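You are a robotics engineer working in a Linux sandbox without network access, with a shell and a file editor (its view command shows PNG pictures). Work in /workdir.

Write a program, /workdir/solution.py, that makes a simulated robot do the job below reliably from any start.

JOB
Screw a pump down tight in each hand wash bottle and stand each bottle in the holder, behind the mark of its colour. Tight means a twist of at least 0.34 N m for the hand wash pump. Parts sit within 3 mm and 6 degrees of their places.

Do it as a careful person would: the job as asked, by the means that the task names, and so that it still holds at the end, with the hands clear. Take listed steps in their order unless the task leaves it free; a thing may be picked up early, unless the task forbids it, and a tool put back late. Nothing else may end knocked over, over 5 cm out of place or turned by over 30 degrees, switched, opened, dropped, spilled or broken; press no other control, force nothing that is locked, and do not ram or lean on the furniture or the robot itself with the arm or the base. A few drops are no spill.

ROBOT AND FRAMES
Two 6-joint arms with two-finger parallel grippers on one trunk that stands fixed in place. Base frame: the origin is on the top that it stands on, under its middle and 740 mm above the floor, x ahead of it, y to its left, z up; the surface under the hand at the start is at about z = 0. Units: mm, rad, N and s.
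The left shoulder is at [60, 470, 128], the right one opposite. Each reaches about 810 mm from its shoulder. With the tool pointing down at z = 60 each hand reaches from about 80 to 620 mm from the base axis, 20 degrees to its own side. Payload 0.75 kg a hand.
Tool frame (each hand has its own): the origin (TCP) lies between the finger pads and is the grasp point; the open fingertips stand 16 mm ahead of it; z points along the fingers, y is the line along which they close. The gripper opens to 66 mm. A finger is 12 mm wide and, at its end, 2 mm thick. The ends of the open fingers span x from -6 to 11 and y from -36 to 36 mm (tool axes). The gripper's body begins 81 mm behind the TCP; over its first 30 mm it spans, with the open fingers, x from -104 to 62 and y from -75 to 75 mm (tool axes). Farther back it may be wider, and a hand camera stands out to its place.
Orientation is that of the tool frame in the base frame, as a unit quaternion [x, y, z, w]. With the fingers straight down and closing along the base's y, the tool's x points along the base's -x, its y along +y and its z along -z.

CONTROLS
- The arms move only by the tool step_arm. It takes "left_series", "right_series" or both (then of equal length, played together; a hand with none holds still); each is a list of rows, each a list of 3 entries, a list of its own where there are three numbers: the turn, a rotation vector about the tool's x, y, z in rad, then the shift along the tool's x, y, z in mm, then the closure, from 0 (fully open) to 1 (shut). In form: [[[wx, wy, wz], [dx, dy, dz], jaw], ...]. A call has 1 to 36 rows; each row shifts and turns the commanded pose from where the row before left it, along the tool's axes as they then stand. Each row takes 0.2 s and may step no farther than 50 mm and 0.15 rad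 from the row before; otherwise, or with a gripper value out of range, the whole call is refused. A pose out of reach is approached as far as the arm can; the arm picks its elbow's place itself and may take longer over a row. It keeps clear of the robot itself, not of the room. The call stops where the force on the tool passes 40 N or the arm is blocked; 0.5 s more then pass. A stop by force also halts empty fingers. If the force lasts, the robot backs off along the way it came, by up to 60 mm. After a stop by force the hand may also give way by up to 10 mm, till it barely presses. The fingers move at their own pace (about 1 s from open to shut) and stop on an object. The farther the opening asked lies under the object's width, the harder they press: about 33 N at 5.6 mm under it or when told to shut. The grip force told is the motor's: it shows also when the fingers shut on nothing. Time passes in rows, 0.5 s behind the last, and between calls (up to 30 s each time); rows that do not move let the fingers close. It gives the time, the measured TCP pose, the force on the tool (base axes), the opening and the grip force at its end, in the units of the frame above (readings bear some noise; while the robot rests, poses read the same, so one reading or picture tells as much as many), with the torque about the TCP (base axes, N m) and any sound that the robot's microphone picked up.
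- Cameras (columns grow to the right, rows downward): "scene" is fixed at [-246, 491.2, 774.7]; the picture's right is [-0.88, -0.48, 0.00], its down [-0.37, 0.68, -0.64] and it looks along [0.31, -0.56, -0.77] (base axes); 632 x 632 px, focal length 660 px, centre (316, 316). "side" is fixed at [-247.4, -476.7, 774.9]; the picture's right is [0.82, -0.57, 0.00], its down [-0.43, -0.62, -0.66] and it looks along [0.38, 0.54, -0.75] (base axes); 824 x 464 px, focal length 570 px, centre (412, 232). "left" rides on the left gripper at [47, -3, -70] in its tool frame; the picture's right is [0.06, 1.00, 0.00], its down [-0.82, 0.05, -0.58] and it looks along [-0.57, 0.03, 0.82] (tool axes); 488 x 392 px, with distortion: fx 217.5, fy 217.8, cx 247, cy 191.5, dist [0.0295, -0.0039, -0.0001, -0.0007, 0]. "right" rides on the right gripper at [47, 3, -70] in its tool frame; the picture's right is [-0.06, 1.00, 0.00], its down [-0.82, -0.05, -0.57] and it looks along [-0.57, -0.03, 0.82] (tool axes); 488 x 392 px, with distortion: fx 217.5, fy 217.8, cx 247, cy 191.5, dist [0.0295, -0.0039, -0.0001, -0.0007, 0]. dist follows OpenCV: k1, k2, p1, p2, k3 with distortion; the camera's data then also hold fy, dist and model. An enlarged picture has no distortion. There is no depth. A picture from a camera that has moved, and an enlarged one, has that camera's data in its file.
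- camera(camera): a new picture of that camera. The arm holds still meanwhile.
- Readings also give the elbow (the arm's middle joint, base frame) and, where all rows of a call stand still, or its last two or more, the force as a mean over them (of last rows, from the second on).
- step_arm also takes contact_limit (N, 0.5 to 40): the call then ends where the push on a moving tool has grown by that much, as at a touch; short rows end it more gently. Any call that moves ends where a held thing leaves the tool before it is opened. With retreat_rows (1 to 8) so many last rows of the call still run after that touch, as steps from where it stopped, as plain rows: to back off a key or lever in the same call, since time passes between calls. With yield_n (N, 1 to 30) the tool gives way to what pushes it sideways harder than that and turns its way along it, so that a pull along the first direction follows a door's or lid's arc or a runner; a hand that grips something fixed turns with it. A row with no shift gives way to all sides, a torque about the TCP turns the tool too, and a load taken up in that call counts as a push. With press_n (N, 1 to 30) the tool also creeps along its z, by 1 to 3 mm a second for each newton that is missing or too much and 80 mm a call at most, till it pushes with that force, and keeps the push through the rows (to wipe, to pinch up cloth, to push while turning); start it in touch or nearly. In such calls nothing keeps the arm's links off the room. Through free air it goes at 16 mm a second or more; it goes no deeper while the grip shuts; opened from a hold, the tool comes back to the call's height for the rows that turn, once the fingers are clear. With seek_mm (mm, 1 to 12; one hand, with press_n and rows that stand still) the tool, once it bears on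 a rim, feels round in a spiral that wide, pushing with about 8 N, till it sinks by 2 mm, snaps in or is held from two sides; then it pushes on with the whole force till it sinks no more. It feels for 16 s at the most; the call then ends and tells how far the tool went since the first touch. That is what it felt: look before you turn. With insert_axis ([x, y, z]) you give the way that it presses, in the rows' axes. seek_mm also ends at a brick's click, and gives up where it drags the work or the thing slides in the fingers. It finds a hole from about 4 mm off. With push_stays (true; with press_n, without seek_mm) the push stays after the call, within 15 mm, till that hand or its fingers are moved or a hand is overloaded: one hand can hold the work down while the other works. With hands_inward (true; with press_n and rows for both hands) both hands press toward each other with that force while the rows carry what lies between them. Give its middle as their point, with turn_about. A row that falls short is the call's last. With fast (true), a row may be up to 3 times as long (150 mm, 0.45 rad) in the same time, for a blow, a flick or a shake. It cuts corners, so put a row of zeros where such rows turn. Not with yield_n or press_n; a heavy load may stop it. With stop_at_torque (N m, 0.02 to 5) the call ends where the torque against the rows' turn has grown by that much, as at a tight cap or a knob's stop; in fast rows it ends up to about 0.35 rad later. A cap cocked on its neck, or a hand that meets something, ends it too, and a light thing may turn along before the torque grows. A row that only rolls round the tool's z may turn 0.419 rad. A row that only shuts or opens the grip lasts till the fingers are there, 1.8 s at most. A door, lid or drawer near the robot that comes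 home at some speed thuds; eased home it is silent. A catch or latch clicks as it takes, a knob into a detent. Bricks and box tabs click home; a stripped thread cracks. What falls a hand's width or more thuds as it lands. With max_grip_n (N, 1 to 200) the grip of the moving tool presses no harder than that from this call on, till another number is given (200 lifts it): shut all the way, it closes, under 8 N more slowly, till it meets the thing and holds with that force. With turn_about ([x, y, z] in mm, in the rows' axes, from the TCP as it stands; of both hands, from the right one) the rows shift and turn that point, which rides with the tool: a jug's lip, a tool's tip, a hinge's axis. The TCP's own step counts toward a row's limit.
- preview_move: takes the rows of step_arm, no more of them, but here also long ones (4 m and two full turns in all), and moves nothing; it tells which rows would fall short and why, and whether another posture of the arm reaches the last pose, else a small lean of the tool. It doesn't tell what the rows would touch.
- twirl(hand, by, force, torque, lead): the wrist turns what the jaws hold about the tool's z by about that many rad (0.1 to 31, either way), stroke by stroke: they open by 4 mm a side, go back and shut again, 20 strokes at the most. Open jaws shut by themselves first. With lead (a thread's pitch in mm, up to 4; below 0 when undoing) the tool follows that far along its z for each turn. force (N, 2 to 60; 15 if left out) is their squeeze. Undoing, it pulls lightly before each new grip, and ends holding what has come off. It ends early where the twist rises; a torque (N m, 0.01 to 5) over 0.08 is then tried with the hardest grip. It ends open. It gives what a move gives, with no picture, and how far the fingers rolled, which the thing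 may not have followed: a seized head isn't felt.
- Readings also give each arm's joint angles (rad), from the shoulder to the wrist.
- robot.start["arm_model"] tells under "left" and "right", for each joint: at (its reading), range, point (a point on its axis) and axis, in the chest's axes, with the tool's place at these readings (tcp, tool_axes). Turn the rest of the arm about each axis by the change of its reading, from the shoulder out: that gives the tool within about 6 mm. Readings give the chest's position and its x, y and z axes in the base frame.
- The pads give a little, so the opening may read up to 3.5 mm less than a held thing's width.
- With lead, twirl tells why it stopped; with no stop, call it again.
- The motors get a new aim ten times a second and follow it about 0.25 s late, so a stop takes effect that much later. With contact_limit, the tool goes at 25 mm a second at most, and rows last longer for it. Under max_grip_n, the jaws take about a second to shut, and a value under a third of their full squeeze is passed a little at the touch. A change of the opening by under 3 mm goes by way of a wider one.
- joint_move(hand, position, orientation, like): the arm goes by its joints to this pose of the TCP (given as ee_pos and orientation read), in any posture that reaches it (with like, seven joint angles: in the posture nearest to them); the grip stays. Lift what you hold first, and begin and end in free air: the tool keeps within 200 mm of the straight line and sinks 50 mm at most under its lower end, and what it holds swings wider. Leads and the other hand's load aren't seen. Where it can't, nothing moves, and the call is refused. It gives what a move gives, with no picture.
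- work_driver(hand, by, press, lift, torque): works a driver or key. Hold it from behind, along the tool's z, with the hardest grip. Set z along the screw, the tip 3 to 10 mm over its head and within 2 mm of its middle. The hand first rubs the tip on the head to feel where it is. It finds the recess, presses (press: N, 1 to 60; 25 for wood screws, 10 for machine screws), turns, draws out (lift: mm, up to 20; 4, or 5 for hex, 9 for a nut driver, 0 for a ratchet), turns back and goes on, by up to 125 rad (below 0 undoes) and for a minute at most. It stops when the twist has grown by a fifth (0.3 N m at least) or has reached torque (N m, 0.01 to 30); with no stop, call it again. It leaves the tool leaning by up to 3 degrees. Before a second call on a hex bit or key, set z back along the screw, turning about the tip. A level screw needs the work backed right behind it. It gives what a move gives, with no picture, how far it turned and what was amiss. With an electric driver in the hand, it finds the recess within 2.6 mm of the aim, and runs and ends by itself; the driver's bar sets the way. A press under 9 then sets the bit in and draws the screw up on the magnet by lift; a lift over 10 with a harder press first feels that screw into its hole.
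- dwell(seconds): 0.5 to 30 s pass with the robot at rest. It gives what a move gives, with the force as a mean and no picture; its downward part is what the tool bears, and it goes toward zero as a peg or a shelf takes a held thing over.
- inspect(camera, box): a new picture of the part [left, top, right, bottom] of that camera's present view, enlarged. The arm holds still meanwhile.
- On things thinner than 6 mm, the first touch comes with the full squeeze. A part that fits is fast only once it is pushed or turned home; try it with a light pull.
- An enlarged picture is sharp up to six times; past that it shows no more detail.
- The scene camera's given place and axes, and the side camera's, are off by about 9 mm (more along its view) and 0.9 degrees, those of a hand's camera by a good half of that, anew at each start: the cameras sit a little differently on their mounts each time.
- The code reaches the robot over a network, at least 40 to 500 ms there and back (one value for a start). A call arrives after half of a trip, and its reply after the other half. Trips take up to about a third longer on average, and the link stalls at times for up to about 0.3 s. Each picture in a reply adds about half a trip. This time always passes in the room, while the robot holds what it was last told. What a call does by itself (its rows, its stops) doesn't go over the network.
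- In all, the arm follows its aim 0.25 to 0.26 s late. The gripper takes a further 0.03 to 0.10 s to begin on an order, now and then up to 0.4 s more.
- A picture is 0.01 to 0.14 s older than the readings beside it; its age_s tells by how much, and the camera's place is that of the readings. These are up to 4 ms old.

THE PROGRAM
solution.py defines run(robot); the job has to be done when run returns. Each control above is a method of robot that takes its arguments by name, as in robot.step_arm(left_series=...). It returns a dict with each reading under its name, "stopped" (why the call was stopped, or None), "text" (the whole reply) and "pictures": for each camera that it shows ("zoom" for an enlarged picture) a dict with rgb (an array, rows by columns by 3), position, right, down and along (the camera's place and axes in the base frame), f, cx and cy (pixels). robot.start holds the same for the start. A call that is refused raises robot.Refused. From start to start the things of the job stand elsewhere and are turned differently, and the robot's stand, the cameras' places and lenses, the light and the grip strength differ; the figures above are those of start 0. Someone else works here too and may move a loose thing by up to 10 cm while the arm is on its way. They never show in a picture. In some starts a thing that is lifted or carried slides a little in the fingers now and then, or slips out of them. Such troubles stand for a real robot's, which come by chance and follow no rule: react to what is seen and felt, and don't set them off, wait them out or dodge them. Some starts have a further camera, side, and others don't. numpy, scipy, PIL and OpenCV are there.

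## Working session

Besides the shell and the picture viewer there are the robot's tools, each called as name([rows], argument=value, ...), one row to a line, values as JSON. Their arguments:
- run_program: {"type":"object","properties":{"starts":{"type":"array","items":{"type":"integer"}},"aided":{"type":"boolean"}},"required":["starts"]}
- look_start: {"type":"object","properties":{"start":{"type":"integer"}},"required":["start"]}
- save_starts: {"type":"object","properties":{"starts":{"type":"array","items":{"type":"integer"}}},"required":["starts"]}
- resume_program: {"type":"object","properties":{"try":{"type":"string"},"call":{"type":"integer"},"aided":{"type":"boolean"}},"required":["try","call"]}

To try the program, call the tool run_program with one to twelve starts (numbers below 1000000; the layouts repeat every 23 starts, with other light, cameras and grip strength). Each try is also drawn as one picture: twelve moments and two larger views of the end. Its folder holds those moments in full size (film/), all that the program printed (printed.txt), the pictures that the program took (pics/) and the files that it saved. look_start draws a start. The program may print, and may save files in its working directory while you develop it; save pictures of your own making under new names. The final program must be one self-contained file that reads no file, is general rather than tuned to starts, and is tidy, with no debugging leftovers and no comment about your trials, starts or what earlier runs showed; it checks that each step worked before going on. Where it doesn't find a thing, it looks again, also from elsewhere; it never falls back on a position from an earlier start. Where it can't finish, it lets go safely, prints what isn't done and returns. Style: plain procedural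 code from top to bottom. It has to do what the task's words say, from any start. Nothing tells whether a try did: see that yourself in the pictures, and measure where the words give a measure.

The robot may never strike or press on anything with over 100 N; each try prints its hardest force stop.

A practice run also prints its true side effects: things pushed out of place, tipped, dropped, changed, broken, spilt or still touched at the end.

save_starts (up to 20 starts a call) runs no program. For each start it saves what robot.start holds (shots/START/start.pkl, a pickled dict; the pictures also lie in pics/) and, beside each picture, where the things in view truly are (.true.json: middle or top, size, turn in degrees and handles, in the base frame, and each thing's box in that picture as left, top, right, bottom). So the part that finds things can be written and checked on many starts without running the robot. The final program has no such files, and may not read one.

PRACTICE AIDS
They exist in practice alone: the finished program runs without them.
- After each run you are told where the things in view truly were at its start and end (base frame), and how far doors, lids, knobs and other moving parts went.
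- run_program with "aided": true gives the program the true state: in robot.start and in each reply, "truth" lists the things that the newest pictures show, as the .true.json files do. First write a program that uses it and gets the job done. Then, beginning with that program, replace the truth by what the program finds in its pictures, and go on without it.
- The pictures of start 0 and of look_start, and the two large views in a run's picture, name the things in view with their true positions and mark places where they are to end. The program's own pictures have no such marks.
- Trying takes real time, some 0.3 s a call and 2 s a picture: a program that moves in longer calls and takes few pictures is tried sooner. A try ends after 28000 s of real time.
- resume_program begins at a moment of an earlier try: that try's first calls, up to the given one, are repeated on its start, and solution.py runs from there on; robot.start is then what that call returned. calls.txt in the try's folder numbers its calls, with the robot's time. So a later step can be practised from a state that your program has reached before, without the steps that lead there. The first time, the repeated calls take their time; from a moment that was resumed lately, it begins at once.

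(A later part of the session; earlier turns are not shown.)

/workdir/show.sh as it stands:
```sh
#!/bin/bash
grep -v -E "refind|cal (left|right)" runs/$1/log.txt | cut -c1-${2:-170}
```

```bash
cd /workdir && cat src/65_look.py src/60_cal.py; ./show.sh 028_start1 200 | grep -v " roll " | head -120
```

```text
# ---------------------------------------------------------------- looking about

BOTTLES = ("blue bottle", "purple bottle")
PUMPS = ("first pump", "second pump")


def near_hand(point):
    return "left" if point[1] > 0 else "right"


def park(hand):
    """Takes a hand high up to its own side, its camera toward the middle of the table."""
    side = -SENSE[hand]
    travel(hand, ik(hand, frame([210, side * 380, 340], [0, -side * 0.2, -1], [0, side, 0]))[0])


def viewpoints(hand, target, distances, slopes, margin, count=500):
    """Rows of joint angles from which the hand's camera has the target above its fingers."""
    random, poses = S["random"], []
    for _ in range(count):
        slope, roll = random.uniform(*slopes), random.uniform(-np.pi, np.pi)
        back = np.cos(slope) * heading(random.uniform(-np.pi, np.pi)) + np.sin(slope) * UP
        aim = frame(target + random.uniform(*distances) * back, -back, heading(roll))
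        poses.append(aim @ pose(rot([-random.uniform(0.25, 0.45), random.uniform(-0.2, 0.2), 0]), 0))
    Q = ik(hand, np.array(poses) @ inv(S[hand]["mount"]))
    Q = Q[slack(hand, Q) > 0.08]
    return Q[clearance(hand, Q) > margin] if len(Q) else Q


def share_in_view(view, name):
    return visible(view, outline_points(view, name, S["things"][name], 8), [name]).mean()


def glance(cameras, names):
    """Notes roughly where those of the things are that are still missing."""
    for camera in cameras:
        if all(name in S["things"] for name in names):
            return
        view = picture(camera)
        for name in names:
            found = None if name in S["things"] else find(view, name)
            if found:
                S["things"][name] = found[0]


def sweep(names):
    """Looks for things, from ever new places, till each is roughly found."""
    glance(S["fixed"], names)
    for attempt in range(14):
        missing = [name for name in names if name not in S["things"]]
        if not missing:
            return
        hand = HANDS[attempt % 2]
        if attempt >= 2:
            park(OTHER[hand])
            target = np.array([S["random"].uniform(0, 400), -SENSE[hand] * S["random"].uniform(0, 400), 0])
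            Q = viewpoints(hand, target, (400, 480), (1.0, 1.57), 60)
            Q = Q[chain(hand, Q)[0][:, 2, 3] > 320] if len(Q) else Q
            if len(Q):
                travel(hand, Q[np.abs(Q - angles(hand)).sum(1).argmin()])
        glance([hand], names)
    missing = [name for name in names if name not in S["things"]]
    if missing:
        raise Trouble("not found: " + ", ".join(missing))


def refind(view, name):
    """A thing's pose in a view, where it was or within a hand's span of that; else None."""
    T = S["things"][name]
    found = match(view, name, T)
    if not found or found[1] < 0.8:
        other = find(view, name, T[:2, 3], 150)
        plain = other and other[1] * other[2] > 0.5 * len(outline_points(view, name, other[0]))
        if plain and (not found or other[1] > found[1]):
            found = other
    log("   refind", view["camera"], name, found and (found[0][:3, 3] - T[:3, 3], found[1], found[2]))
    return found and found[0]


def recheck(view, names):
    """Brings the places of things up to date from a hand's view. Returns those that it found."""
    found = {name: refind(view, name) for name in names if name in S["things"] and share_in_view(view, name) > 0.55}
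    found = {name: T for name, T in found.items() if T is not None}
    S["things"].update(found)
    return set(found)


def examine(name):
    """Takes a hand's camera to where it sees a thing well, and notes the thing's place. Returns that hand."""
    tried = []
    for _ in range(6):
        sweep([name])
        T = S["things"][name]
        hand = near_hand(T[:3, 3])
        park(OTHER[hand])
        target = corners(name, T, 0).mean(0)
        distances = (430, 560) if name == "leaflet" else (230, 330)
        Q = viewpoints(hand, target, distances, (0.5 if name == "leaflet" else 0.8, 1.3), 45)
        Q = [q for q in Q if all(np.abs(q - old).max() > 0.6 for old in tried)]
        Q = sorted(Q, key=lambda q: np.abs(q - angles(hand)).sum())[:40]
        if Q:
            tried.append(max(Q, key=lambda q: min(share_in_view(blank_view(hand, q), name), 0.95)))
            travel(hand, tried[-1])
            if recheck(picture(hand), [name]):
                return hand
        del S["things"][name]
    raise Trouble(f"the {name} was not found")


def note_collar(view, bottle, height):
    """Notes the height and the nozzle's way of the pump in a bottle. Returns its pose, or None if none shows."""
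    T = moved(nozzle_found(view, S["things"][bottle], height), height * UP)
    T, share, *_ = best_fit(view, "pump top", T, [0.04, 0.04, 0.1, 2.5, 2.5, 3], own=[bottle])
    log("collar", T[:3, 3], T[:3, 2], share, _[0])
    if share < 0.65 or abs(T[2, 3] - ON_NECK) > 14:
        return None
    S["things"][bottle], S["collar"][bottle] = levelled(T), T[2, 3]
    return T


def confirm(names):
    """Makes sure of the places of things."""
    sweep(names)
    sure = set()
    for hand in HANDS:
        sure |= recheck(picture(hand), [name for name in names if name not in sure or
                                        near_hand(S["things"][name][:3, 3]) == hand])
    for name in names:
        if name not in sure:
            examine(name)


def take_stock():
    """Makes sure which bottles have a pump in them, and so how many pumps lie about."""
    for bottle in BOTTLES:
        if bottle not in S["tight"]:
            S["collar"].pop(bottle, None)
            hand = examine(bottle)
            note_collar(picture(hand, corners(bottle, S["things"][bottle], 45)), bottle, ON_NECK + 3)
            park(hand)
    loose = PUMPS[len(S["collar"]):]
    if len(loose) != len(S["pumps"]):
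        S["things"] = {name: T for name, T in S["things"].items() if name not in PUMPS}
        S["pumps"] = list(loose)


def survey():
    """Makes sure of the place of every thing."""
    for hand in HANDS:
        park(hand)
    S["floor"] = 120.0
    confirm(["leaflet", "holder"])
    if S["setbacks"]:
        take_stock()
    confirm([*BOTTLES, *S["pumps"]])
    for hand in HANDS:
        park(hand)
    S["floor"] = 0.0


def align(camera):
    """Corrects a fixed camera's pose, so that it shows the things where the hands' cameras do."""
    view, points, seen = picture(camera), [], []
    for name, T in S["things"].items():
        found = find(view, name, T[:2, 3], 70)
        if found:
            X = apply(inv(found[0]), outline_points(view, name, found[0], 12))
            X = X * [0, 0, 1] if kind(name) in ("pump", "bottle") else X
            points.append(apply(T, X))
            seen.append(pixels(view, apply(found[0], X)))

    def misses(d):
        uv = pixels(dict(view, eye=view["eye"] @ twist(d)), np.vstack(points))
        return np.r_[(uv - np.vstack(seen)).ravel(), d / [0.005, 0.005, 0.005, 3, 3, 5]]

    if len(points) >= 3:
        S["fixed"][camera] = view["eye"] @ twist(least_squares(misses, np.zeros(6), loss="soft_l1").x)
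        S["aligned"].append(camera)


def watch():
    """Looks, without moving, whether someone has shifted a thing, and notes its new place."""
    left = [name for name in S["things"] if not any(name in S[hand]["load"] or name == S[hand]["steadies"]
                                                    for hand in HANDS)]
    for camera in [*HANDS, *S["aligned"]]:
        names = [name for name in left if share_in_view(blank_view(camera), name) > 0.7]
        view = picture(camera) if names else None
        for name in names:
            T = refind(view, name)
            if T is not None:
                left.remove(name)
                if np.linalg.norm((T - where(name))[:2, 3]) > (35 if name == "leaflet" else 14):
                    log("MOVED", name, T[:3, 3])
                    S["things"][name] = T


def calibrate():
    """Shows the holder to both hands in many postures, and learns from that how the arms are off."""
    sightings, good, era = [], {hand: [] for hand in HANDS}, 0
    for turn in range(10):
        hand = HANDS[turn % 2]
        if min(len(seen) for seen in good.values()) >= 9:
            return
        park(OTHER[hand])
        distances, margin = ((260, 360), 60) if len(good[hand]) < 3 else ((190, 320), 35)
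        Q = viewpoints(hand, S["things"]["holder"][:3, 3], distances, (0.75, 1.57), margin)[:60]
        Q = [q for q in Q if share_in_view(blank_view(hand, q), "holder") > 0.9]
        chosen = []
        while len(chosen) < min(5, len(Q)):
            chosen.append(Q[cdist(Q, good[hand] + chosen + [angles(hand)]).min(1).argmax()])
        while chosen:
            travel(hand, chosen.pop(cdist(chosen, [angles(hand)]).argmin()), margin=margin)
            view, holder = picture(hand), S["things"]["holder"]
            loose = [0.1] * 3 + [30] * 3
            found = match(view, "holder", holder, loose)
            if not found or found[1] < 0.9:
                found = find(view, "holder", holder[:2, 3], 170, loose)
            if not found:
                continue
            if np.linalg.norm(found[0][:2, 3] - holder[:2, 3]) > (70, 40, 25, 15, 10)[min(len(good[hand]), 4)]:
                era += 1
            sightings.append(sighting(view, found[0], found[3], era))
            misfit = solve_arms(sightings)
            good = {h: [s["angles"] for s, m in zip(sightings, misfit) if s["hand"] == h and m < 3] for h in HANDS}
            log("cal", hand, era, found[1], found[0][:3, 3] - holder[:3, 3], misfit.max())
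    raise Trouble("the arms could not be measured against the holder")


# ---------------------------------------------------------------- learning where the hands truly are

# Where each hand's camera is meant to sit in the tool's frame.
MOUNT = {"left": frame([47.25, -2.9, -70.5], [-0.5744, 0.035, 0.8178], [0.0606, 0.9982, 0]),
         "right": frame([47.25, 2.9, -70.5], [-0.5744, -0.035, 0.8178], [-0.0606, 0.9982, 0])}
# How far an arm may be off: its joints' zeros, its camera's mount and its foot.
ARM_SPREAD = np.r_[0.02, 0.012, 0.012, 0.05, 0.015, 0.05, [0.01] * 3, [6.0] * 3, [0.008] * 3, [2.0] * 3]


def set_errors(hand, v):
    foot = flat(*SHOULDER[hand][:2])
    S[hand].update(errors=v.copy(), offset=v[:6].copy(), mount=MOUNT[hand] @ twist(v[6:12]),
                   base=foot @ twist(v[12:]) @ inv(foot))


def sighting(view, T, information, era):
    """The holder as a hand saw it. era counts how often the holder had been moved by then."""
    floor = np.diag([0.001] * 3 + [0.25] * 3) ** 2
    turned = np.kron(np.eye(2), T[:3, :3])
    doubt = 0.15 * turned.T @ np.linalg.inv(information + 1e-3 * np.eye(6)) @ turned + floor
    return dict(hand=view["camera"], angles=view["angles"], seen=inv(view["eye"]) @ T, era=era,
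                weights=np.linalg.cholesky(np.linalg.inv(doubt)).T)


def solve_arms(sightings):
    """Finds both arms' errors and the holder's place together. Returns each sighting's misfit."""
    hands, Q, seen, eras, weights = (np.array([s[key] for s in sightings])
                                     for key in ("hand", "angles", "seen", "era", "weights"))
    spread = np.r_[ARM_SPREAD, ARM_SPREAD, [1, 300, 300] * (eras.max() + 1)]
    holder = levelled(S["things"]["holder"])

    def misses(v):
        eyes = np.zeros_like(seen)
        for hand, errors in zip(HANDS, v[:36].reshape(2, 18)):
            set_errors(hand, errors)
            eyes[hands == hand] = chain(hand, Q[hands == hand] + errors[:6])[0] @ S[hand]["mount"]
        places = np.array([holder @ flat(x, y, yaw) for yaw, x, y in v[36:].reshape(-1, 3)])
        D = np.linalg.inv(eyes @ seen) @ places[eras]
        d = np.c_[Rotation.from_matrix(D[:, :3, :3]).as_rotvec(), D[:, :3, 3]]
        return np.r_[np.einsum("nij,nj->ni", weights, d).ravel(), v / spread]

    v = np.r_[S["left"]["errors"], S["right"]["errors"], np.zeros(len(spread) - 36)]
    for loss, steps in (("linear", 3), ("cauchy", 8)):
        v = least_squares(misses, v, x_scale=spread, loss=loss, f_scale=2.5, max_nfev=steps, method="dogbox").x
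    misfit = np.sqrt((misses(v)[:6 * len(sightings)].reshape(-1, 6) ** 2).mean(1))
    S["things"]["holder"] = holder @ flat(v[-2], v[-1], v[-3])
    return misfit


 171.1 #71 MARK surveyed cpu 30 {'leaflet': [456.0, 77.2, 1.4], 'holder': [227.9, 92.4, 0.1], 'blue bottle': [183.7, -83.3, -0.0], 'purple bottle': [28.3, 130.4, -0.1], 'first pump': [138.9, -280.4, 1
 171.1 #71 STATION blue bottle first pump right [ 175. -135.    0.] -2.34
 171.1 #71 SHIFT blue bottle right [ 175. -135.    0.] 18.00 True [  0.    -3.14  -0.     0.     0.   114.95]
 197.9 #78 sight right blue bottle ([183.38 -83.43  -0.08] [-0.29 -0.15 -0.03] 0.94 116)
 203.0 #80 sight right blue bottle ([183.39 -82.89  -0.13] [ 0.02  0.54 -0.05] 0.96 113)
 210.0 #85 at grip [-0.01 -0.    0.    0.08  1.31 -0.74]
 212.1 #87 gripped [-0.01 -0.    0.    0.07  1.41 -1.03] F [ 0.25  1.47 -0.26] M [-0.02 -0.03 -0.08] w 24.40 33.20
 214.1 #89 in hand blue bottle [ 0.16 -0.14  0.41 -0.03  1.41 -0.08] [184.02 -80.56  18.06] 0.92 87 F [ 0.4  0.8 -4.5] M [ 0.06 -0.02  0.04] w 24.40 33.10
 218.1 #92 in hand blue bottle [ 0.08  0.09 -0.17 -0.28  0.31 -0.05] [ 176.15 -135.44   17.87] 0.93 86 F [ 1.8  3.3 -1.7] M [ 0.04  0.   -0.02] w 23.90 32.50
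 222.4 #94 down [-0.27 -3.29 -0.41] F [-0.5 -1.4  6.2] M [-0.15 -0.05  0.  ] w 23.90 32.90
 227.1 #98 sight right blue bottle ([ 174.58 -139.08   -0.29] [-0.15 -0.8  -0.29] 0.95 114)
 241.9 #106 sight left blue bottle ([ 174.88 -138.35    0.81] [0.29 0.73 1.1 ] 0.88 126)
 244.3 #108 sight left blue bottle ([ 174.67 -138.57    0.83] [-0.21 -0.22  0.02] 0.94 121)
 251.2 #113 at grip [ 0.01 -0.    0.01 -1.07 -0.25  1.09]
 253.6 #115 gripped [ 0.    0.    0.   -0.99  0.15  0.82] F [-0.48 -0.14  0.12] M [-0.05  0.03  0.1 ] w 53.40 32.60
 253.6 #115 MARK steadied blue bottle cpu 41 {'leaflet': [456.0, 77.2, 1.4], 'holder': [227.9, 92.4, 0.1], 'blue bottle': [174.7, -138.6, 0.8], 'purple bottle': [28.3, 130.4, -0.1], 'first pump': [138
 265.1 #122 sight right first pump ([ 138.93 -280.66   14.41] [ 0.05 -0.31 -1.33] 1.00 142)
 267.7 #124 sight right first pump ([ 139.06 -280.79   14.51] [ 0.13 -0.13  0.1 ] 1.00 128)
 272.5 #127 at grip [-0.   -0.   -0.01 -0.63  0.21 -0.62]
 274.5 #129 gripped [-0.01 -0.   -0.01 -0.67  0.88 -1.24] F [-0.09  0.81 -0.1 ] M [-0.04 -0.02  0.02] w 29.80 33.30
 277.4 #131 in hand first pump [ 0.19  0.02 -0.57 -0.08  1.14  0.13] [ 119.1  -276.54   45.49] 1.00 96 F [ 1.2 -0.5 -2.9] M [0.07 0.   0.03] w 29.80 32.40
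 290.9 #135 in hand first pump [ 3.88  3.9  -3.1   1.54  0.53 -0.5 ] [ 175.11 -141.8   230.17] 0.94 133 F [0.  0.8 0.5] M [-0.04 -0.03 -0.08] w 29.70 32.70
 290.9 #136 neck [3.25 0.32 0.82] 0.89 124
 296.9 #139 in hand first pump [ 0.7  -0.32 -0.23  0.12  0.12 -0.12] [ 178.41 -142.52  196.98] 0.98 129 F [-0.3  0.3  1. ] M [-0.08 -0.01 -0.01] w 29.70 33.50
 301.4 #141 in hand first pump [ 0.04  0.09 -0.1   0.04  0.05  0.06] [ 179.19 -140.06  149.5 ] 0.99 118 F [-0.6 -0.6  0.5] M [-0.07 -0.03 -0.05] w 29.70 32.50
 309.7 #146 in hand first pump [ 0.01 -0.4  -0.12  0.07  0.01 -0.03] [ 178.61 -138.59  117.  ] 0.99 120 F [-0.7 -0.8  2.5] M [-0.14  0.18  0.  ] w 29.70 33.60
 322.3 #152 sight right blue bottle ([ 177.89 -137.58    0.94] [-1.41  0.31  0.94] 0.88 163)
 322.3 #152 collar [ 177.84 -138.08  117.03] [-0.01  0.01  1.  ] 1.00 82
 327.6 #155 at grip [-0.   -0.   -0.01  0.03 -0.69 -0.39]
 329.6 #157 gripped [-0.   -0.   -0.    0.23 -0.18 -0.02] F [-0.3  -1.47  1.26] M [0.01 0.27 0.04] w 30.00 33.20
 354.7 #173 sight right blue bottle ([ 177.08 -138.51    0.68] [-0.76 -0.43  0.68] 0.86 148)
 354.7 #173 collar [ 177.79 -138.37  117.02] [0.01 0.   1.  ] 1.00 76
 360.0 #176 at grip [-0.   -0.   -0.   -0.02  0.46  0.43]
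 361.8 #178 gripped [ 0.   -0.   -0.   -0.14  0.17  0.42] F [-0.74 -1.63  0.16] M [-0.04 -0.04  0.05] w 29.70 32.80
 383.9 #192 sight right blue bottle ([ 177.2  -138.26    0.04] [-0.6   0.11  0.04] 0.86 157)
 383.9 #192 collar [ 177.34 -138.14  114.88] [0.   0.01 1.  ] 1.00 81
 388.1 #194 at grip [-0.    0.   -0.    0.4   0.55  0.13]
 390.2 #196 gripped [ 0.   -0.   -0.   -0.56  0.01  0.07] F [ 0.23 -1.56  0.87] M [-0.12  0.04  0.  ] w 29.50 33.00
 408.1 #211 sight right blue bottle ([ 177.19 -138.75   -0.06] [-0.16 -0.61 -0.06] 0.84 159)
 408.1 #211 collar [ 177.34 -138.16  112.88] [0. 0. 1.] 1.00 81
 408.1 #212 sight right blue bottle ([ 177.3  -138.87    0.07] [-0.04 -0.71  0.07] 0.83 159)
 408.1 #212 collar [ 177.33 -138.25  112.75] [0. 0. 1.] 1.00 81
 413.7 #215 at grip [ 0.    0.   -0.    0.64  0.17 -0.43]
 415.7 #217 gripped [ 0.    0.   -0.    1.1   0.4  -0.42] F [-0.42 -2.04  0.35] M [-0.04  0.03  0.05] w 29.80 33.00
 446.8 #238 sight right blue bottle ([ 177.86 -138.19    0.61] [0.53 0.07 0.61] 0.86 161)
 446.8 #238 collar [ 177.32 -138.63  117.63] [-0.01 -0.01  1.  ] 1.00 76
 450.0 #239 at grip [-0.    0.    0.01  0.36 -0.56 -0.03]
 452.4 #241 gripped [-0.    0.    0.01  0.41 -0.37  0.67] F [0.45 0.67 2.65] M [-0.03  0.04 -0.08] w 29.90 33.10
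 474.9 #255 sight right blue bottle ([ 177.65 -138.39    0.19] [0.33 0.24 0.19] 0.88 169)
 474.9 #255 collar [ 177.15 -138.96  119.95] [-0.  0.  1.] 1.00 82
 478.3 #256 at grip [-0.    0.    0.   -0.19 -0.45  0.16]
 480.4 #258 gripped [-0.    0.    0.   -0.16 -0.37  0.79] F [ 0.17 -0.04  1.81] M [-0.04 -0.01 -0.02] w 29.90 32.80
 502.3 #267 sight right blue bottle ([ 179.8  -137.48   -0.12] [ 2.65  1.48 -0.12] 0.86 173)
 502.3 #267 collar [ 179.71 -136.98  118.35] [-0.    0.01  1.  ] 0.99 81
 508.9 #271 at grip [-0.01  0.    0.    0.06 -0.06  0.35]
 510.7 #273 gripped [-0.    0.   -0.    0.39 -0.05  0.39] F [-0.26 -0.48  0.64] M [ 0.09  0.   -0.09] w 29.60 33.00
 531.0 #281 sight right blue bottle ([ 179.63 -137.44    0.4 ] [-0.08 -0.47  0.4 ] 0.82 176)
 531.0 #281 collar [ 180.93 -135.77  117.61] [0.01 0.02 1.  ] 0.99 81
 538.6 #286 at grip [-0.01  0.    0.   -0.13 -1.15 -0.08]
 540.6 #288 gripped [-0.    0.    0.    0.38 -0.31  0.15] F [0.06 0.37 2.54] M [-0.03  0.06  0.01] w 29.50 33.00
 560.9 #296 sight right blue bottle ([ 182.04 -135.42    0.34] [1.11 0.35 0.34] 0.79 175)
 560.9 #296 collar [ 182.7  -134.79  117.24] [0.02 0.02 1.  ] 1.00 81
 568.3 #301 at grip [-0.    0.01  0.01  0.53 -2.27  0.33]
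 570.1 #303 gripped [-0.    0.01  0.    0.86 -0.27  0.13] F [ 0.7   2.63 -0.01] M [ 0.08 -0.03 -0.12] w 29.70 33.20
 592.0 #312 sight right blue bottle ([ 183.43 -133.89    0.39] [0.73 0.9  0.39] 0.84 172)
 592.0 #312 collar [ 183.63 -134.08  117.5 ] [0.02 0.03 1.  ] 1.00 81
 599.6 #317 at grip [-0.    0.01  0.01  0.6  -1.19 -0.38]
 601.7 #319 gripped [-0.    0.01  0.    0.97 -0.07 -0.58] F [ 0.61  2.81 -0.05] M [ 0.07  0.02 -0.08] w 30.00 32.60
 623.6 #328 sight right blue bottle ([ 184.   -133.45    0.33] [0.37 0.63 0.33] 0.84 169)
 623.6 #328 collar [ 184.51 -133.68  117.45] [0.03 0.03 1.  ] 1.00 80
 628.1 #330 at grip [-0.    0.01 -0.    0.63 -0.51 -0.26]
 630.2 #332 gripped [-0.01  0.01 -0.    0.76 -0.11 -0.19] F [-0.19 -0.46  1.35] M [0.05 0.02 0.  ] w 29.80 32.40
 652.2 #341 sight right blue bottle ([ 184.4  -132.64    0.37] [-0.11  1.03  0.37] 0.84 169)
 652.2 #341 collar [ 185.18 -132.88  117.46] [0.04 0.03 1.  ] 0.99 80
 659.7 #346 at grip [-0.    0.01  0.01  0.95 -1.   -0.75]
 661.6 #348 gripped [-0.    0.01  0.    1.16  0.04 -0.38] F [-0.21 -0.63  1.58] M [0.01 0.03 0.01] w 29.80 33.20
 683.6 #357 sight right blue bottle ([ 185.35 -132.27    0.28] [0.17 0.61 0.28] 0.79 171)
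 683.6 #357 collar [ 185.87 -132.39  118.03] [0.04 0.03 1.  ] 0.98 82
 688.1 #359 at grip [-0.    0.   -0.    0.63 -0.26  0.27]
 690.2 #361 gripped [-0.    0.   -0.    0.6   0.35  0.53] F [0.28 1.14 2.69] M [ 0.    0.01 -0.08] w 29.80 32.80
 712.2 #370 sight right blue bottle ([ 185.94 -130.89    0.02] [0.07 1.5  0.02] 0.71 171)
 712.2 #370 collar [ 186.61 -130.86  116.71] [0.04 0.03 1.  ] 0.98 81
 715.6 #371 at grip [-0.    0.    0.    0.06 -0.1   0.3 ]
 717.5 #373 gripped [-0.    0.    0.    0.37  0.02  1.29] F [ 0.04 -0.57  2.01] M [-0.02 -0.05 -0.08] w 29.90 33.00
 726.5 #381 sight right blue bottle ([ 184.05 -134.26   -0.16] [-2.56 -3.4  -0.16] 0.50 150)
 726.5 #382 Trouble: the blue bottle is not where it was @ work>fit_pump>screw>sight_collar>sight
 726.5 #382 MARK trouble cpu 56 {'leaflet': [456.0, 77.2, 1.4], 'holder': [227.9, 92.4, 0.1], 'blue bottle': [186.6, -130.9, 0.0], 'purple bottle': [28.3, 130.4, -0.1], 'second pump': [67.3, 291.5, 15
 744.4 #388 MARK let go cpu 56 {'leaflet': [456.0, 77.2, 1.4], 'holder': [227.9, 92.4, 0.1], 'blue bottle': [186.6, -130.9, 0.0], 'purple bottle': [28.3, 130.4, -0.1], 'second pump': [67.3, 291.5, 15.
 748.2 #393 collar [ 178.61 -139.4   111.33] [-0.   -0.01  1.  ] 0.82 84
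 756.5 #398 collar [ 26.26 134.62 114.97] [-0.02  0.    1.  ] 0.27 79
 760.4 #401 MARK surveyed cpu 59 {'leaflet': [455.5, 78.6, 1.2], 'holder': [227.6, 93.5, 0.0], 'blue bottle': [178.0, -140.8, -0.0], 'purple bottle': [27.7, 124.9, -0.0], 'second pump': [67.3, 290.9, 
 760.4 #401 STATION purple bottle second pump left [ -5. 150.   0.] 2.76
 760.4 #401 SHIFT purple bottle left [ -5. 150.   0.] 18.00 True [  1.57   2.72   0.     0.     0.   114.96]
 771.6 #408 sight left purple bottle ([ 27.39 134.21   0.24] [-0.27  9.35  0.28] 0.96 113)
 776.4 #410 sight left purple bottle ([ 27.   134.38   0.15] [-0.39  0.17 -0.09] 0.96 112)
 783.3 #415 at grip [-0.    0.    0.    1.   -0.62 -0.04]
 785.3 #417 gripped [ 0.   -0.    0.   -0.92 -1.47 -0.32] F [-0.29  1.95 -0.14] M [ 0.07  0.01 -0.05] w 24.00 33.40
 787.4 #419 in hand purple bottle [ 0.04 -0.55 -1.02 -1.13 -1.25 -0.91] [ 27.99 132.08  20.74] 0.93 86 F [ 0.6  0.9 -4. ] M [-0.05  0.01 -0.04] w 24.00 32.70
 792.0 #422 in hand purple bottle [-0.24  0.07 -0.19 -0.1  -0.3   0.08] [ -4.83 148.82  19.51] 0.93 85 F [-0.2 -3.8 -0.2] M [ 0.06  0.03 -0.04] w 24.00 33.00
 798.7 #426 down [-0.43  0.61  0.98] F [1.1 2.4 6.1] M [-0.04 -0.03  0.02] w 24.00 33.20
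 804.2 #430 sight left purple bottle ([ -5.25 150.88   0.17] [0.18 0.27 0.17] 0.96 113)
 821.7 #442 sight right purple bottle ([ -5.12 151.02   1.54] [0.13 0.14 1.37] 0.90 127)
 824.0 #444 sight right purple bottle ([ -4.82 150.82   0.46] [ 0.3  -0.2  -1.08] 0.90 121)
 830.8 #449 at grip [-0.    0.    0.    1.34  0.5   1.24]
 833.2 #451 gripped [-0.    0.   -0.01 -0.35 -0.15  0.56] F [-0.72 -3.42  0.21] M [-0.02  0.03 -0.06] w 53.90 32.70
 833.2 #451 MARK steadied purple bottle cpu 68 {'leaflet': [455.5, 78.6, 1.2], 'holder': [227.6, 93.5, 0.0], 'blue bottle': [178.0, -140.8, -0.0], 'purple bottle': [-4.8, 150.8, 0.5], 'second pump': [
 845.1 #457 sight left second pump ([ 67.81 291.4   15.63] [ 0.5   0.45 -0.26] 1.00 140)
 849.7 #461 sight left second pump ([ 67.93 291.72  15.44] [ 0.12  0.32 -0.19] 1.00 124)
 856.6 #466 at grip [ 0.    0.    0.    0.67  0.57 -0.69]
 858.5 #468 gripped [ 0.    0.    0.    0.69  0.43 -1.  ] F [-0.61  0.6  -0.03] M [-0.04 -0.04  0.  ] w 29.80 33.10
 861.4 #470 in hand second pump [-0.18  0.13  0.05 -0.26  0.16 -0.32] [ 47.83 287.57  46.55] 0.99 91 F [ 0.2  0.4 -3.2] M [-0.08 -0.01 -0.04] w 29.80 32.70
 876.2 #474 in hand second pump [ 1.88  0.48 -0.82 -0.46  0.17 -0.51] [ -8.56 149.37 229.05] 0.96 116 F [-1.4 -1.2  0.7] M [0.02 0.01 0.09] w 29.70 33.00
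 876.2 #475 neck [ 1.13 -1.23  0.41] 0.92 121
 883.4 #479 in hand second pump [ 0.73 -1.21 -0.11 -0.1   0.04  0.2 ] [ -6.21 147.74 196.94] 0.99 115 F [-0.8 -0.7  1.8] M [ 0.03 -0.03  0.02] w 29.70 32.80
 888.2 #481 in hand second pump [-0.16  0.32 -0.21  0.06  0.04 -0.06] [ -2.91 149.37 149.63] 0.97 102 F [-0.6 -0.1  1.6] M [ 0.08 -0.02  0.06] w 29.70 33.10
 898.6 #488 in hand second pump [ 0.53 -0.86  0.18  0.03 -0.09  0.12] [ -3.64 147.6  120.77] 0.97 102 F [-0.4  0.9  9.1] M [ 0.12 -0.07  0.04] w 29.70 33.40
 898.6 #488 circle 1.50
 904.0 #490 in hand second pump [ 0.21 -0.08  0.07  0.03  0.01 -0.08] [ -1.86 151.14 117.73] 0.95 104 F [-2.4 -4.8  0. ] M [-0.05 -0.11 -0.03] w 29.70 32.60
 904.0 #490 circle 2.50
 909.5 #492 in hand second pump [-0.03 -0.15  0.06 -0.03  0.01  0.08] [ -1.46 151.2  115.37] 0.96 103 F [-2.1 -7.  -2.3] M [ 0.03  0.09 -0.17] w 29.70 33.20
```

```bash
cd /workdir && cat a.py rp.py; ls runs | tail -15; ls runs/028_start1 | head -20; sed -n 108,140p runs/028_start1/calls.txt | cut -c1-330
```

```text
from rp import *
for d in sorted(glob.glob('runs/028_*')+glob.glob('runs/025_*')):
    out=[]; prev=None; first=None
    for c in sorted(int(os.path.basename(f)[1:-4]) for f in glob.glob(d+'/v*.pkl')):
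        S.update(pickle.load(open(f'{d}/v{c}.pkl','rb'))['state'])
        hs=[h for h in HANDS if S[h]['steadies']]
        if not hs:
            if prev is not None: out.append('%s z %s F %s'%(hh[0],np.array([seq[0],seq[len(seq)//2],seq[-1],max(seq)]).round(1),np.round(F,1)))
            prev=None; continue
        hh=hs[0]; z=tool(hh)[2,3]
        if prev is None: seq=[]; F=S['now'][hh+'_contact_force'][2]
        seq.append(z); prev=z
    tight=re.findall(r'TIGHT.* ([\d.]+)\n',open(d+'/log.txt').read())
    print(d[5:],' | '.join(out),tight)
from dev import *
import glob,os,re
def plog(*a): print(*a)
core.log=plog; core.mark=lambda *a:None
def load(run,call,state=True):
    """the view saved at that call, with the state as it was before"""
    run=sorted(glob.glob('/workdir/runs/'+run+'*'))[0]
    calls=sorted(int(os.path.basename(f)[1:-4]) for f in glob.glob(run+'/v*.pkl'))
    pics=sorted([f for f in glob.glob(run+'/pics/*.png') if not os.path.basename(f).startswith('000')],key=lambda f:int(os.path.basename(f).split('_')[0]))
    v=pickle.load(open(f'{run}/v{call}.pkl','rb'))
    f=pics[calls.index(call)+len(pics)-len(calls)]
    v['rgb']=cv2.imread(f)[...,::-1].copy()
    view=developed(v,v); view['file']=f
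    if state:
        S.setdefault('floor',0); S.setdefault('random',np.random.default_rng(0)); S.update(v['state']); [S[h].setdefault('barred',[]) for h in HANDS]
    return view
def state(run,call):
    run=sorted(glob.glob('/workdir/runs/'+run+'*'))[0]
    S.update(pickle.load(open(f'{run}/s{call}.pkl','rb')))
025_start22
025_start4
025_start6
025_start9
026_start6
027_start6
028_start1
028_start15
028_start16
028_start17
028_start18
028_start21
028_start3
028_start6
028_start8
calls.txt
film
film.png
log.txt
pics
printed.txt
s1000.pkl
s1062.pkl
s1097.pkl
s1131.pkl
s1136.pkl
s115.pkl
s382.pkl
s388.pkl
s401.pkl
s451.pkl
s71.pkl
s874.pkl
s883.pkl
s908.pkl
108 244.4 s inspect
109 247.0 s step_arm
110 248.1 s step_arm
111 249.1 s step_arm
112 250.1 s step_arm
113 251.2 s step_arm
114 252.7 s step_arm
115 253.6 s step_arm
116 258.8 s step_arm
117 259.0 s camera
118 259.3 s camera
119 259.8 s camera
120 264.1 s step_arm
121 265.1 s step_arm
122 265.3 s inspect
123 267.7 s step_arm
124 267.8 s inspect
125 270.4 s step_arm
126 271.4 s step_arm
127 272.5 s step_arm
128 273.7 s step_arm
129 274.5 s step_arm
130 277.4 s step_arm
131 277.5 s inspect
132 287.4 s step_arm
133 289.8 s step_arm
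134 290.9 s step_arm
135 291.0 s inspect
136 292.1 s inspect
137 294.6 s step_arm
138 296.9 s step_arm
139 297.0 s inspect
140 301.4 s step_arm
```

```bash
cd /workdir && cat src/50_see.py src/55_find.py
```

```text
# ---------------------------------------------------------------- pictures

def given_eye(data):
    return frame(data["position"], data["along"], data["right"])


def eye(camera):
    """Where a camera truly is now."""
    return tool(camera) @ S[camera]["mount"] if camera in HANDS else S["fixed"][camera]


def pixels(view, P):
    C = apply(inv(view["eye"]), P)
    xy = C[..., :2] / np.maximum(C[..., 2:], 1.0)
    if "dist" in view:
        r2 = np.minimum((xy ** 2).sum(-1, keepdims=True), 4)
        xy = xy * (1 + view["dist"][0] * r2 + view["dist"][1] * r2 ** 2)
    return xy * [view["f"], view.get("fy", view["f"])] + [view["cx"] - 0.5, view["cy"] - 0.5]


def blank_view(camera, at=None):
    """A view without a picture: the camera as it stands, or with its arm at those joint angles."""
    view = dict(S["lens"][camera], camera=camera, eye=eye(camera))
    mast = [(-160 * t, 0, 90 + 470 * t, 25) for t in np.arange(0, 1.3, 0.05)]
    blockers = [mast, [(0, 0, 30, 50), (0, 0, 70, 50)]]
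    for hand in HANDS:
        q = angles(hand) if at is None or hand != camera else at
        P, radii = arm_balls(hand, q, width(hand), loaded=False)
        blockers.append(np.c_[P[0], radii + 1.5][:2 * len(FINGER) if hand == camera else None])
        elbow = chain(hand, q)[1][0]
        blockers.append([(*SHOULDER[hand] + t * (elbow - SHOULDER[hand]), 40) for t in (0, 0.12, 0.25, 0.37)])
        blockers.append([(*SHOULDER[hand][:2], 40, 70)])
        if hand == camera:
            view.update(angles=q - S[hand]["offset"], eye=fk(hand, q) @ S[hand]["mount"])
    view["blockers"] = np.vstack(blockers)
    return view


def developed(view, data):
    """The view with a picture's lens data and with the cues that the things show in."""
    view = {key: view[key] for key in ("camera", "eye", "angles", "blockers") if key in view}
    view.update({key: data[key] for key in ("rgb", "f", "fy", "cx", "cy", "dist") if key in data})
    r, g, b = cv2.split(cv2.GaussianBlur(data["rgb"].astype(np.float32), (0, 0), 0.8))
    white = 1.7 * np.minimum(np.minimum(r, g), b) - 0.7 * np.maximum(np.maximum(r, g), b)
    view.update(light=(r + g + b) / 3, white=np.maximum(white, 0), blue=(g + b) / 2 - r, purple=(r + b) / 2 - g)
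    return view


def picture(camera, points=None):
    """A new view; with points, enlarged to the part that holds them."""
    view = blank_view(camera)
    if points is not None:
        size = np.array(view["rgb"].shape[1::-1])
        uv = np.clip(pixels(view, points), 0, size)
        half = np.clip((uv.max(0) - uv.min(0)) / 2, size.min() / 12, size / 2)
        centre = np.clip((uv.max(0) + uv.min(0)) / 2, half, size - half)
        box = np.r_[centre - half, centre + half].round().astype(int).tolist()
        return developed(view, S["robot"].inspect(camera=camera, box=box)["pictures"]["zoom"])
    return developed(view, S["robot"].camera(camera=camera)["pictures"][camera])


def visible(view, P, own=()):
    """Which points lie in the picture and are hidden by nothing but the things named in own."""
    uv, size = pixels(view, P), view["rgb"].shape[1::-1]
    seen = (uv > 3).all(1) & (uv < np.subtract(size, 4)).all(1)
    balls = np.vstack([view["blockers"]] + [placed(where(name), name) for name in S["things"]
                                            if kind(name) in BALLS and name not in own])
    origin = view["eye"][:3, 3]
    length = np.linalg.norm(P - origin, axis=1, keepdims=True)
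    to_balls = balls[:, :3] - origin
    along = (P - origin) / length @ to_balls.T
    off2 = (to_balls ** 2).sum(1) - along ** 2
    seen &= ~((off2 < balls[:, 3] ** 2) & (along > 0) & (along < length + 2)).any(1)
    return seen & ((P - origin) @ view["eye"][:3, 2] > 10)


def sample(image, uv):
    uv = uv.astype(np.float32)
    return cv2.remap(image, uv[..., 0], uv[..., 1], cv2.INTER_LINEAR, borderMode=cv2.BORDER_REPLICATE)


# ---------------------------------------------------------------- the things' shapes

# How far from an outline edges are sought, round by round.
REACHES = (16, 12, 9, 7, 5, 3, 2, 1.5, 1.2)


def rings(*profile):
    """Points on level circles, each given as (radius, z) or (radius, z, x, y)."""
    a = np.arange(40) * np.pi / 20
    return np.vstack([np.c_[x + r * np.cos(a), y + r * np.sin(a), np.full(40, z)]
                      for r, z, x, y in (np.r_[ring, 0, 0][:4] for ring in profile)])


def pipe(a, b, radius):
    return apply(frame(a, np.subtract(b, a), [0, 1, 0]), rings((radius, 0), (radius, np.linalg.norm(np.subtract(b, a)))))


def oblong(x, y, half_x, half_y, z):
    return np.array([[x + i * half_x, y + j * half_y, z] for i in (-1, 1) for j in (-1, 1)], float)


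POCKETS = {"blue": np.array([-47.5, 5.85]), "purple": np.array([47.5, 5.85])}
POCKET_FLOOR, HOLDER_TOP = 7.0, 28.0
PUMP_COLLAR = [
    rings((16, -8.6), (16, 6.1), (14.8, 7.3)),
    rings((9.6, 7), (9.6, 10.5)),
    rings((7.7, 10), (7.7, 15.3)),
    rings((6.8, 15), (6.8, 24)),
]
PUMP_HEAD = [
    rings((6.8, 21.4), (12, 24.1), (12, 27.5), (11, 28.5)),
    np.array([[x, side * y, z] for x, y in ((2.4, 9.8), (39.5, 3.3), (42.8, 1.7))
              for side in (-1, 1) for z in (26.1, 28.3)]),
    pipe([6, 0, 23.1], [38.7, 0, 23.1], 2.4),
    pipe([38.2, 0, 23.6], [41.1, 0, 18.8], 2.2),
]
PUMP_TOP = PUMP_COLLAR + PUMP_HEAD
PUMP_TUBE = [
    rings((6.2, -8), (6.2, -29), (3.3, -35.3)),
    rings((3.3, -33), (3.3, -40.4)),
    rings((2.3, -41), (2.3, -61, 0.6, 0)),
    rings((2.3, -61, 0.6, 0), (2.3, -81, 2, 0)),
    rings((2.3, -81, 2, 0), (2.3, -99.5, 4, 0)),
]
BOTTLE_PARTS = [
    rings((29.3, 30.1), (29.3, 63.4)),
    rings((28.1, 63.4), (28.1, 72), (26.4, 78), (25.5, 84), (22.3, 89), (15.5, 93), (13, 94.9)),
    rings((12.6, 96), (12.6, 111.4)),
]


def shape(name):
    """A thing as groups of convex parts. A group's outline is an edge in its cue, of that sign (0: of either)."""
    if name == "holder":
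        groups = [([oblong(0, 0, 94.75, 49.8, 27.5)], "light", 1)]
        for colour, (x, y) in POCKETS.items():
            groups += [([oblong(x, -37, 19.9, 5.4, 28.0)], colour, 1), ([rings((30.4, 26.5, x, y))], "light", -1)]
        return groups
    if name == "leaflet":
        return [([np.r_[oblong(0, -97, 210, 0, 2), oblong(0, 63, 210, 0, 265)]], "white", 1)]
    if kind(name) == "neck":
        return [(BOTTLE_PARTS, name.split()[0], 1), ([rings((10.6, 111.4))], name.split()[0], -1)]
    if name == "pump from above":
        return [(PUMP_COLLAR + PUMP_TUBE, "white", 0), ([rings((15.7, 6.6))], "white", 1), (PUMP_HEAD, "white", 1)]
    if kind(name) != "bottle":
        return [(PUMP_TOP if name == "pump top" else PUMP_TOP + PUMP_TUBE, "white", 1)]
    if name in S["collar"]:
        return [(BOTTLE_PARTS[:2], name.split()[0], 1), ([P + S["collar"][name] * UP for P in PUMP_TOP], "white", 1)]
    return [(BOTTLE_PARTS, name.split()[0], 1)]


def corners(name, T, margin):
    """Points round a thing, that far out from it."""
    P = apply(T, np.vstack([part for parts, _, _ in shape(name) for part in parts]))
    return np.vstack([P + margin * side * axis for axis in np.eye(3) for side in (-1, 1)])


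def rim(view, T, P, spacing):
    """Points along a convex part's outline in a view, their normals, and the half-planes round it."""
    uv = pixels(view, apply(T, P))
    a = cv2.convexHull(uv.astype(np.float32), returnPoints=False).ravel()
    b = np.roll(a, -1)
    d, depth = uv[b] - uv[a], apply(inv(view["eye"]) @ T, P[a])[:, 2]
    along = np.r_[0, np.cumsum(np.linalg.norm(d, axis=1) * np.abs(depth) / view["f"] + 1e-6)]
    count = int(np.clip(along[-1] / spacing, 6, 120))
    s = (np.arange(count) + 0.5) * along[-1] / count
    i = np.searchsorted(along, s) - 1
    out = np.c_[d[:, 1], -d[:, 0]] / (np.linalg.norm(d, axis=1, keepdims=True) + 1e-9)
    points = P[a[i]] + (P[b[i]] - P[a[i]]) * ((s - along[i]) / np.diff(along)[i])[:, None]
    return points, out[i], (out, (out * uv[a]).sum(1))


def outline(view, name, T, spacing=2.0):
    """Each group's outline in a view: points, outward normals, cue and sign. Later groups lie in front."""
    groups, hulls = [], []
    for parts, cue, sign in shape(name)[::-1]:
        points, normals, own = zip(*(rim(view, T, P, spacing) for P in parts))
        owner = len(hulls) + np.repeat(np.arange(len(parts)), [len(P) for P in points])
        points, normals, hulls = np.vstack(points), np.vstack(normals), hulls + list(own)
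        beside = pixels(view, apply(T, points)) + 2 * normals
        keep = np.all([(owner == k) | ((beside @ out.T - limit).max(1) > 0)
                       for k, (out, limit) in enumerate(hulls)], 0)
        groups.append((points[keep], normals[keep], cue, sign))
    return groups


def outline_points(view, name, T, spacing=2.0):
    return apply(T, np.vstack([group[0] for group in outline(view, name, T, spacing)]))


def edges(view, name, T, reach, own=()):
    """The edges within reach (mm) of a thing's outline: model points, normals, pixels, weights, scale."""
    found = []
    for X, n, cue, sign in outline(view, name, T):
        seen = visible(view, apply(T, X), (name, *own))
        if not seen.any():
            continue
        X, n = X[seen], n[seen]
        uv = pixels(view, apply(T, X))
        scale = view["f"] / apply(inv(view["eye"]) @ T, X)[:, 2]
        window = np.maximum(reach * scale, 2.0)
        stride, s = np.maximum(window / 10, 0.5), np.arange(-14, 15)
        profile = sample(view[cue], uv[:, None] + n[:, None] * np.outer(stride, s)[..., None])
        drop = cv2.filter2D(profile, -1, np.array([[1, 1.2, 0.8, 0, -0.8, -1.2, -1]]) / 3)[:, 3:-3]
        drop = sign * drop if sign else np.maximum(drop, -0.6 * drop)
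        a, b, c, s = drop[:, :-2], drop[:, 1:-1], drop[:, 2:], s[4:-4]
        peaks = b * (b >= np.maximum(a, c)) * np.exp(-0.5 * np.outer(stride / window, s) ** 2)
        best = np.arange(len(X)), peaks.argmax(1)
        offset = (s[best[1]] + np.clip(0.5 * (a - c) / np.minimum(a - 2 * b + c, -1e-6), -1, 1)[best]) * stride
        least = 1.0 if cue in COLOURS else 2.0 if sign < 0 else 4.0
        weight = np.clip(peaks[best] / least / 2 - 0.5, 0, 1)
        found.append(np.c_[X, n, uv + n * offset[:, None], weight, scale])
    return np.vstack(found) if found else np.zeros((0, 9))


def fit(view, name, start, spread, reaches, pivot=None, own=()):
    """Turns and shifts a thing in the pivot's frame, by about spread, till its outline lies on edges.

    Returns the pose, the share of the visible outline that was found, the number of points in
    view and the information matrix.
    """
    if pivot is None:
        pivot = pose(np.eye(3), start[:3, 3])

    def nudged(d):
        return pivot @ twist(d) @ inv(pivot) @ start

    def misses(d):
        return ((pixels(view, apply(nudged(d), E[:, :3])) - E[:, 5:7]) * E[:, 3:5]).sum(1)

    d = np.zeros(6)
    for reach in reaches:
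        E = edges(view, name, nudged(d), reach, own)
        if len(E) < 12:
            return start, 0.0, len(E), None
        prior, scale = len(E) / 25 / np.maximum(spread, 1e-6) ** 2, E[:, 8]
        J = np.array([(misses(d + h) - misses(d)) / h.sum() for h in np.diag([1e-4] * 3 + [1e-2] * 3)]).T
        for _ in range(4):
            r = misses(d)
            w = E[:, 7] / (1 + (r / np.maximum(reach * scale / 3, 0.6)) ** 2) / np.maximum(scale / 2, 1) ** 2
            A = J.T @ (J * w[:, None])
            d = d - np.linalg.solve(A + np.diag(prior), J.T @ (w * r) + prior * d)
    near = np.abs(misses(d)) < np.maximum(1.1 * scale, 1.0)
    return nudged(d), (near * E[:, 7]).mean(), len(E), A


def best_fit(view, name, start, spread, pivot=None, own=(), widths=(2, 5, 16)):
    """The best of fits that reach ever farther from the start. A farther one has to be plainly better."""
    best = None
    for widest in widths:
        reaches = [reach for reach in REACHES if reach <= widest]
        result = fit(view, name, start, np.multiply(spread, max(widest / 6, 1)), reaches, pivot, own)
        if best is None or result[1] > best[1] + 0.1:
            best = result
        if best[1] > 0.9:
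            break
    return best


def held_fit(view, name, T, grip):
    """Fits a thing that was at T in the fingers of a tool at grip. It may have slid or swung between them."""
    model = "pump from above" if kind(name) == "pump" and T[2, 2] > 0.9 else name
    hinge = pose(grip[:3, :3], T[:3, 3]) if model != name else grip
    spread, fits = np.array([0.04, 0.1, 0.08, 2.5, 1, 3.5]), []
    swings = [(side * swing, 5) for swing in (0.08, 0.16, 0.3, 0.5, 0.7) for side in (-1, 1)]
    for swing, widest in [(0, 2), (0, 5), (0, 12), *swings]:
        start = hinge @ twist([0, swing, 0, 0, 0, 0]) @ inv(hinge) @ T
        reaches = [reach for reach in REACHES if reach <= widest]
        fits.append(fit(view, model, start, spread * max(widest / 6, 1), reaches, grip, [name]))
    return max(fits, key=lambda found: (found[1] - 0.4) * found[2] * (1.15 if found is fits[0] else 1))


# ---------------------------------------------------------------- finding things

# For each kind of thing: the height of its plan view, the plan's cell, the step in yaw, how far
# (turns, then shifts) it may be from a rough find, and the share of its outline
# that has to show.
SEARCH = {
    "holder": (27.5, 4.0, 0.1, [0.02, 0.02, 0.1, 20, 20, 2], 0.6),
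    "leaflet": (8.0, 4.0, 0.05, [0.02, 0.02, 0.1, 25, 25, 3], 0.7),
    "bottle": (60.0, 3.0, 7.0, [0.005, 0.005, 0, 20, 20, 0.7], 0.55),
    "pump": (15.0, 3.0, 0.1, [0.015, 0.015, 0.15, 10, 10, 1.5], 0.55),
}
TABLE = np.array([[-85.0, -560.0], [600.0, 560.0]])


def resting(name):
    """The poses in which a thing rests on the table, but for its place and yaw."""
    if kind(name) != "pump":
        return [np.eye(4)]
    return [frame([0, 0, 15.8], [-1, 0, 0], [0, side * np.cos(0.32), -np.sin(0.32)]) for side in (-1, 1)]


def pocket(bottle):
    """The pose in which a bottle is to end: in its pocket, with the nozzle as the leaflet shows it."""
    return levelled(S["things"]["holder"]) @ flat(*POCKETS[bottle.split()[0]], 0, POCKET_FLOOR)


def at_rest(name, T):
    """The pose nearest to T in which a thing rests on the table, or a bottle in its pocket."""
    if name in S["tight"] and "holder" in S["things"] and np.linalg.norm((T - pocket(name))[:2, 3]) < 20:
        return moved(levelled(T), POCKET_FLOOR * UP)
    if kind(name) != "pump":
        return levelled(T)
    poses = [flat(T[0, 3], T[1, 3], bearing(-T[:3, 2])) @ rest for rest in resting(name)]
    return max(poses, key=lambda rest: rest[:3, 0] @ T[:3, 0])


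def stencil(name, T, cell):
    """Weights that add up to a thing's contrast against its surroundings, as seen from above."""
    if name == "leaflet":
        parts = [oblong(0, -85, 210, 11, 0)]
    else:
        parts = shape(name)[0][0]
    half = int(max(np.linalg.norm(apply(T, P)[:, :2], axis=1).max() for P in parts) / cell) + 8
    inside = np.zeros((2 * half + 1,) * 2, np.uint8)
    for P in parts:
        hull = cv2.convexHull((16 * (apply(T, P)[:, :2] / cell + half)).astype(np.int32))
        cv2.fillConvexPoly(inside, hull, 1, shift=4)
    away = cv2.distanceTransform(1 - inside, cv2.DIST_L2, 3)
    outside = (away > 1.2) & (away < 6)
    if name == "leaflet":
        x, y = (np.indices(inside.shape)[::-1] - half) * cell
        outside &= x * T[0, 1] + y * T[1, 1] < -78
    return (inside / inside.sum() - outside / outside.sum()).astype(np.float32)


def rough_finds(view, name, near, radius):
    """The poses, best first, at which a plan view of the table looks most like the thing."""
    level, cell, yaw_step = SEARCH[kind(name)][:3]
    rim = radius + (260 if name == "leaflet" else 130)
    low, high = np.maximum(TABLE[0], near - rim), np.minimum(TABLE[1], near + rim)
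    x, y = np.meshgrid(*(np.arange(a, b, cell) for a, b in zip(low, high)))
    P = np.dstack([x, y, np.full(x.shape, level)])
    coarse = P[1::4, 1::4]
    seen = visible(view, coarse.reshape(-1, 3), list(S["things"])).reshape(coarse.shape[:2])
    if name != "leaflet" and "leaflet" in S["things"]:
        seen &= ~behind_leaflet(view, coarse)
    seen = cv2.resize(seen.astype(np.uint8), x.shape[::-1], interpolation=cv2.INTER_NEAREST) > 0
    if seen.sum() < 100:
        return []
    uv, cue = pixels(view, P), shape(name)[0][1]
    plan, light = sample(view[cue], uv), sample(view["light"], uv)
    if cue in COLOURS:
        plan = plan / (light + 15)
        plan = (plan - np.median(plan[seen])) / 0.3
    else:
        plan = np.log((plan + 10) / (np.percentile(plan[seen], 30) + 10)) / (1.5 if cue == "white" else 1.1)
    plan = np.where(seen, np.clip(plan, 0, 1), 0.3).astype(np.float32)
    poses = [flat(0, 0, yaw) @ rest for rest in resting(name) for yaw in np.arange(0, 2 * np.pi, yaw_step)]
    if name == "leaflet":
        poses = [T for T in poses if T[0, 1] > 0.5]
    best, which = np.full(x.shape, -1.0), np.zeros(x.shape, int)
    for k, T in enumerate(poses):
        score = cv2.filter2D(plan, -1, stencil(name, T, cell), borderType=cv2.BORDER_REPLICATE)
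        which[score > best] = k
        best = np.maximum(best, score)
    best[np.hypot(x - near[0], y - near[1]) > radius] = -1
    finds, least = [], max(0.2, 0.55 * best.max())
    while len(finds) < 4 and best.max() > least:
        at = np.unravel_index(best.argmax(), best.shape)
        finds.append(moved(poses[which[at]], [x[at], y[at], 0]))
        best[np.hypot(x - x[at], y - y[at]) < 25] = -1
    if name == "holder":
        finds = [T @ flat(0, 0, yaw) for T in finds for yaw in (0, np.pi)]
    return finds


def behind_leaflet(view, P):
    """Which points the leaflet covers in a view."""
    face = apply(S["things"]["leaflet"], shape("leaflet")[0][0][0])
    hull = cv2.convexHull(pixels(view, face).astype(np.float32))[:, 0]
    sides, to = np.roll(hull, -1, 0) - hull, pixels(view, P)[..., None, :] - hull
    return (sides[:, 0] * to[..., 1] - sides[:, 1] * to[..., 0] > 0).all(-1)


def nozzle_found(view, T, height):
    """A bottle's pose, turned to where a view shows the bright nozzle of a pump that high, if plainly elsewhere."""
    poses, scores = [T @ flat(0, 0, turn) for turn in np.arange(-1, 62) * 0.1], []
    for turned in poses:
        P = apply(turned, [[x, 0, height + 27] for x in range(22, 42, 3)])
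        across = 10 * unit(np.cross(turned[:3, 0], P[0] - view["eye"][:3, 3]))
        on, *beside = sample(view["white"], pixels(view, np.array([P, P + across, P - across])))
        scores.append(np.mean(on - np.max(beside, 0)) + 0.5 * on.min())
    return T if max(scores[:3]) > 0.7 * max(scores) else poses[np.argmax(scores)]


def match(view, name, T, spread=None, share=None):
    """Fits a thing that should be about at T. Returns what fit does, or None if it is not there."""
    *_, usual, least = SEARCH[kind(name)]
    reaches = (7, 5, 3, 2, 1.5) if kind(name) == "pump" else (16, 11, 7, 4, 2.5, 1.5)
    spread = np.array(usual if spread is None else spread, float)
    result = fit(view, name, at_rest(name, T), spread, reaches)
    if name in S["collar"] and view["f"] > np.linalg.norm((view["eye"] - T)[:3, 3]):
        spread[2] = 0.2
        result = fit(view, name, at_rest(name, nozzle_found(view, result[0], S["collar"][name])), spread, reaches[2:])
    twins = [other for other in S["things"] if other != name and kind(other) == kind(name) == "pump"]
    apart = all(ball_gap(placed(result[0], name), placed(where(twin), twin)) > -4 for twin in twins)
    enough = result[2] > 0.45 * len(outline_points(view, name, result[0]))
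    return result if result[1] > (share or least) and enough and apart else None


def find(view, name, near=(200.0, 0.0), radius=700.0, spread=None):
    """Looks for a thing on the table in one view. Returns what fit does, or None."""
    best = None
    for T in rough_finds(view, name, np.array(near[:2]), radius):
        result = match(view, name, T, spread)
        if result and (best is None or result[1] * result[2] > 1.05 * best[1] * best[2]):
            best = result
        if best and best[1] > (0.93 if name == "holder" else 0.8):
            break
    return best
```

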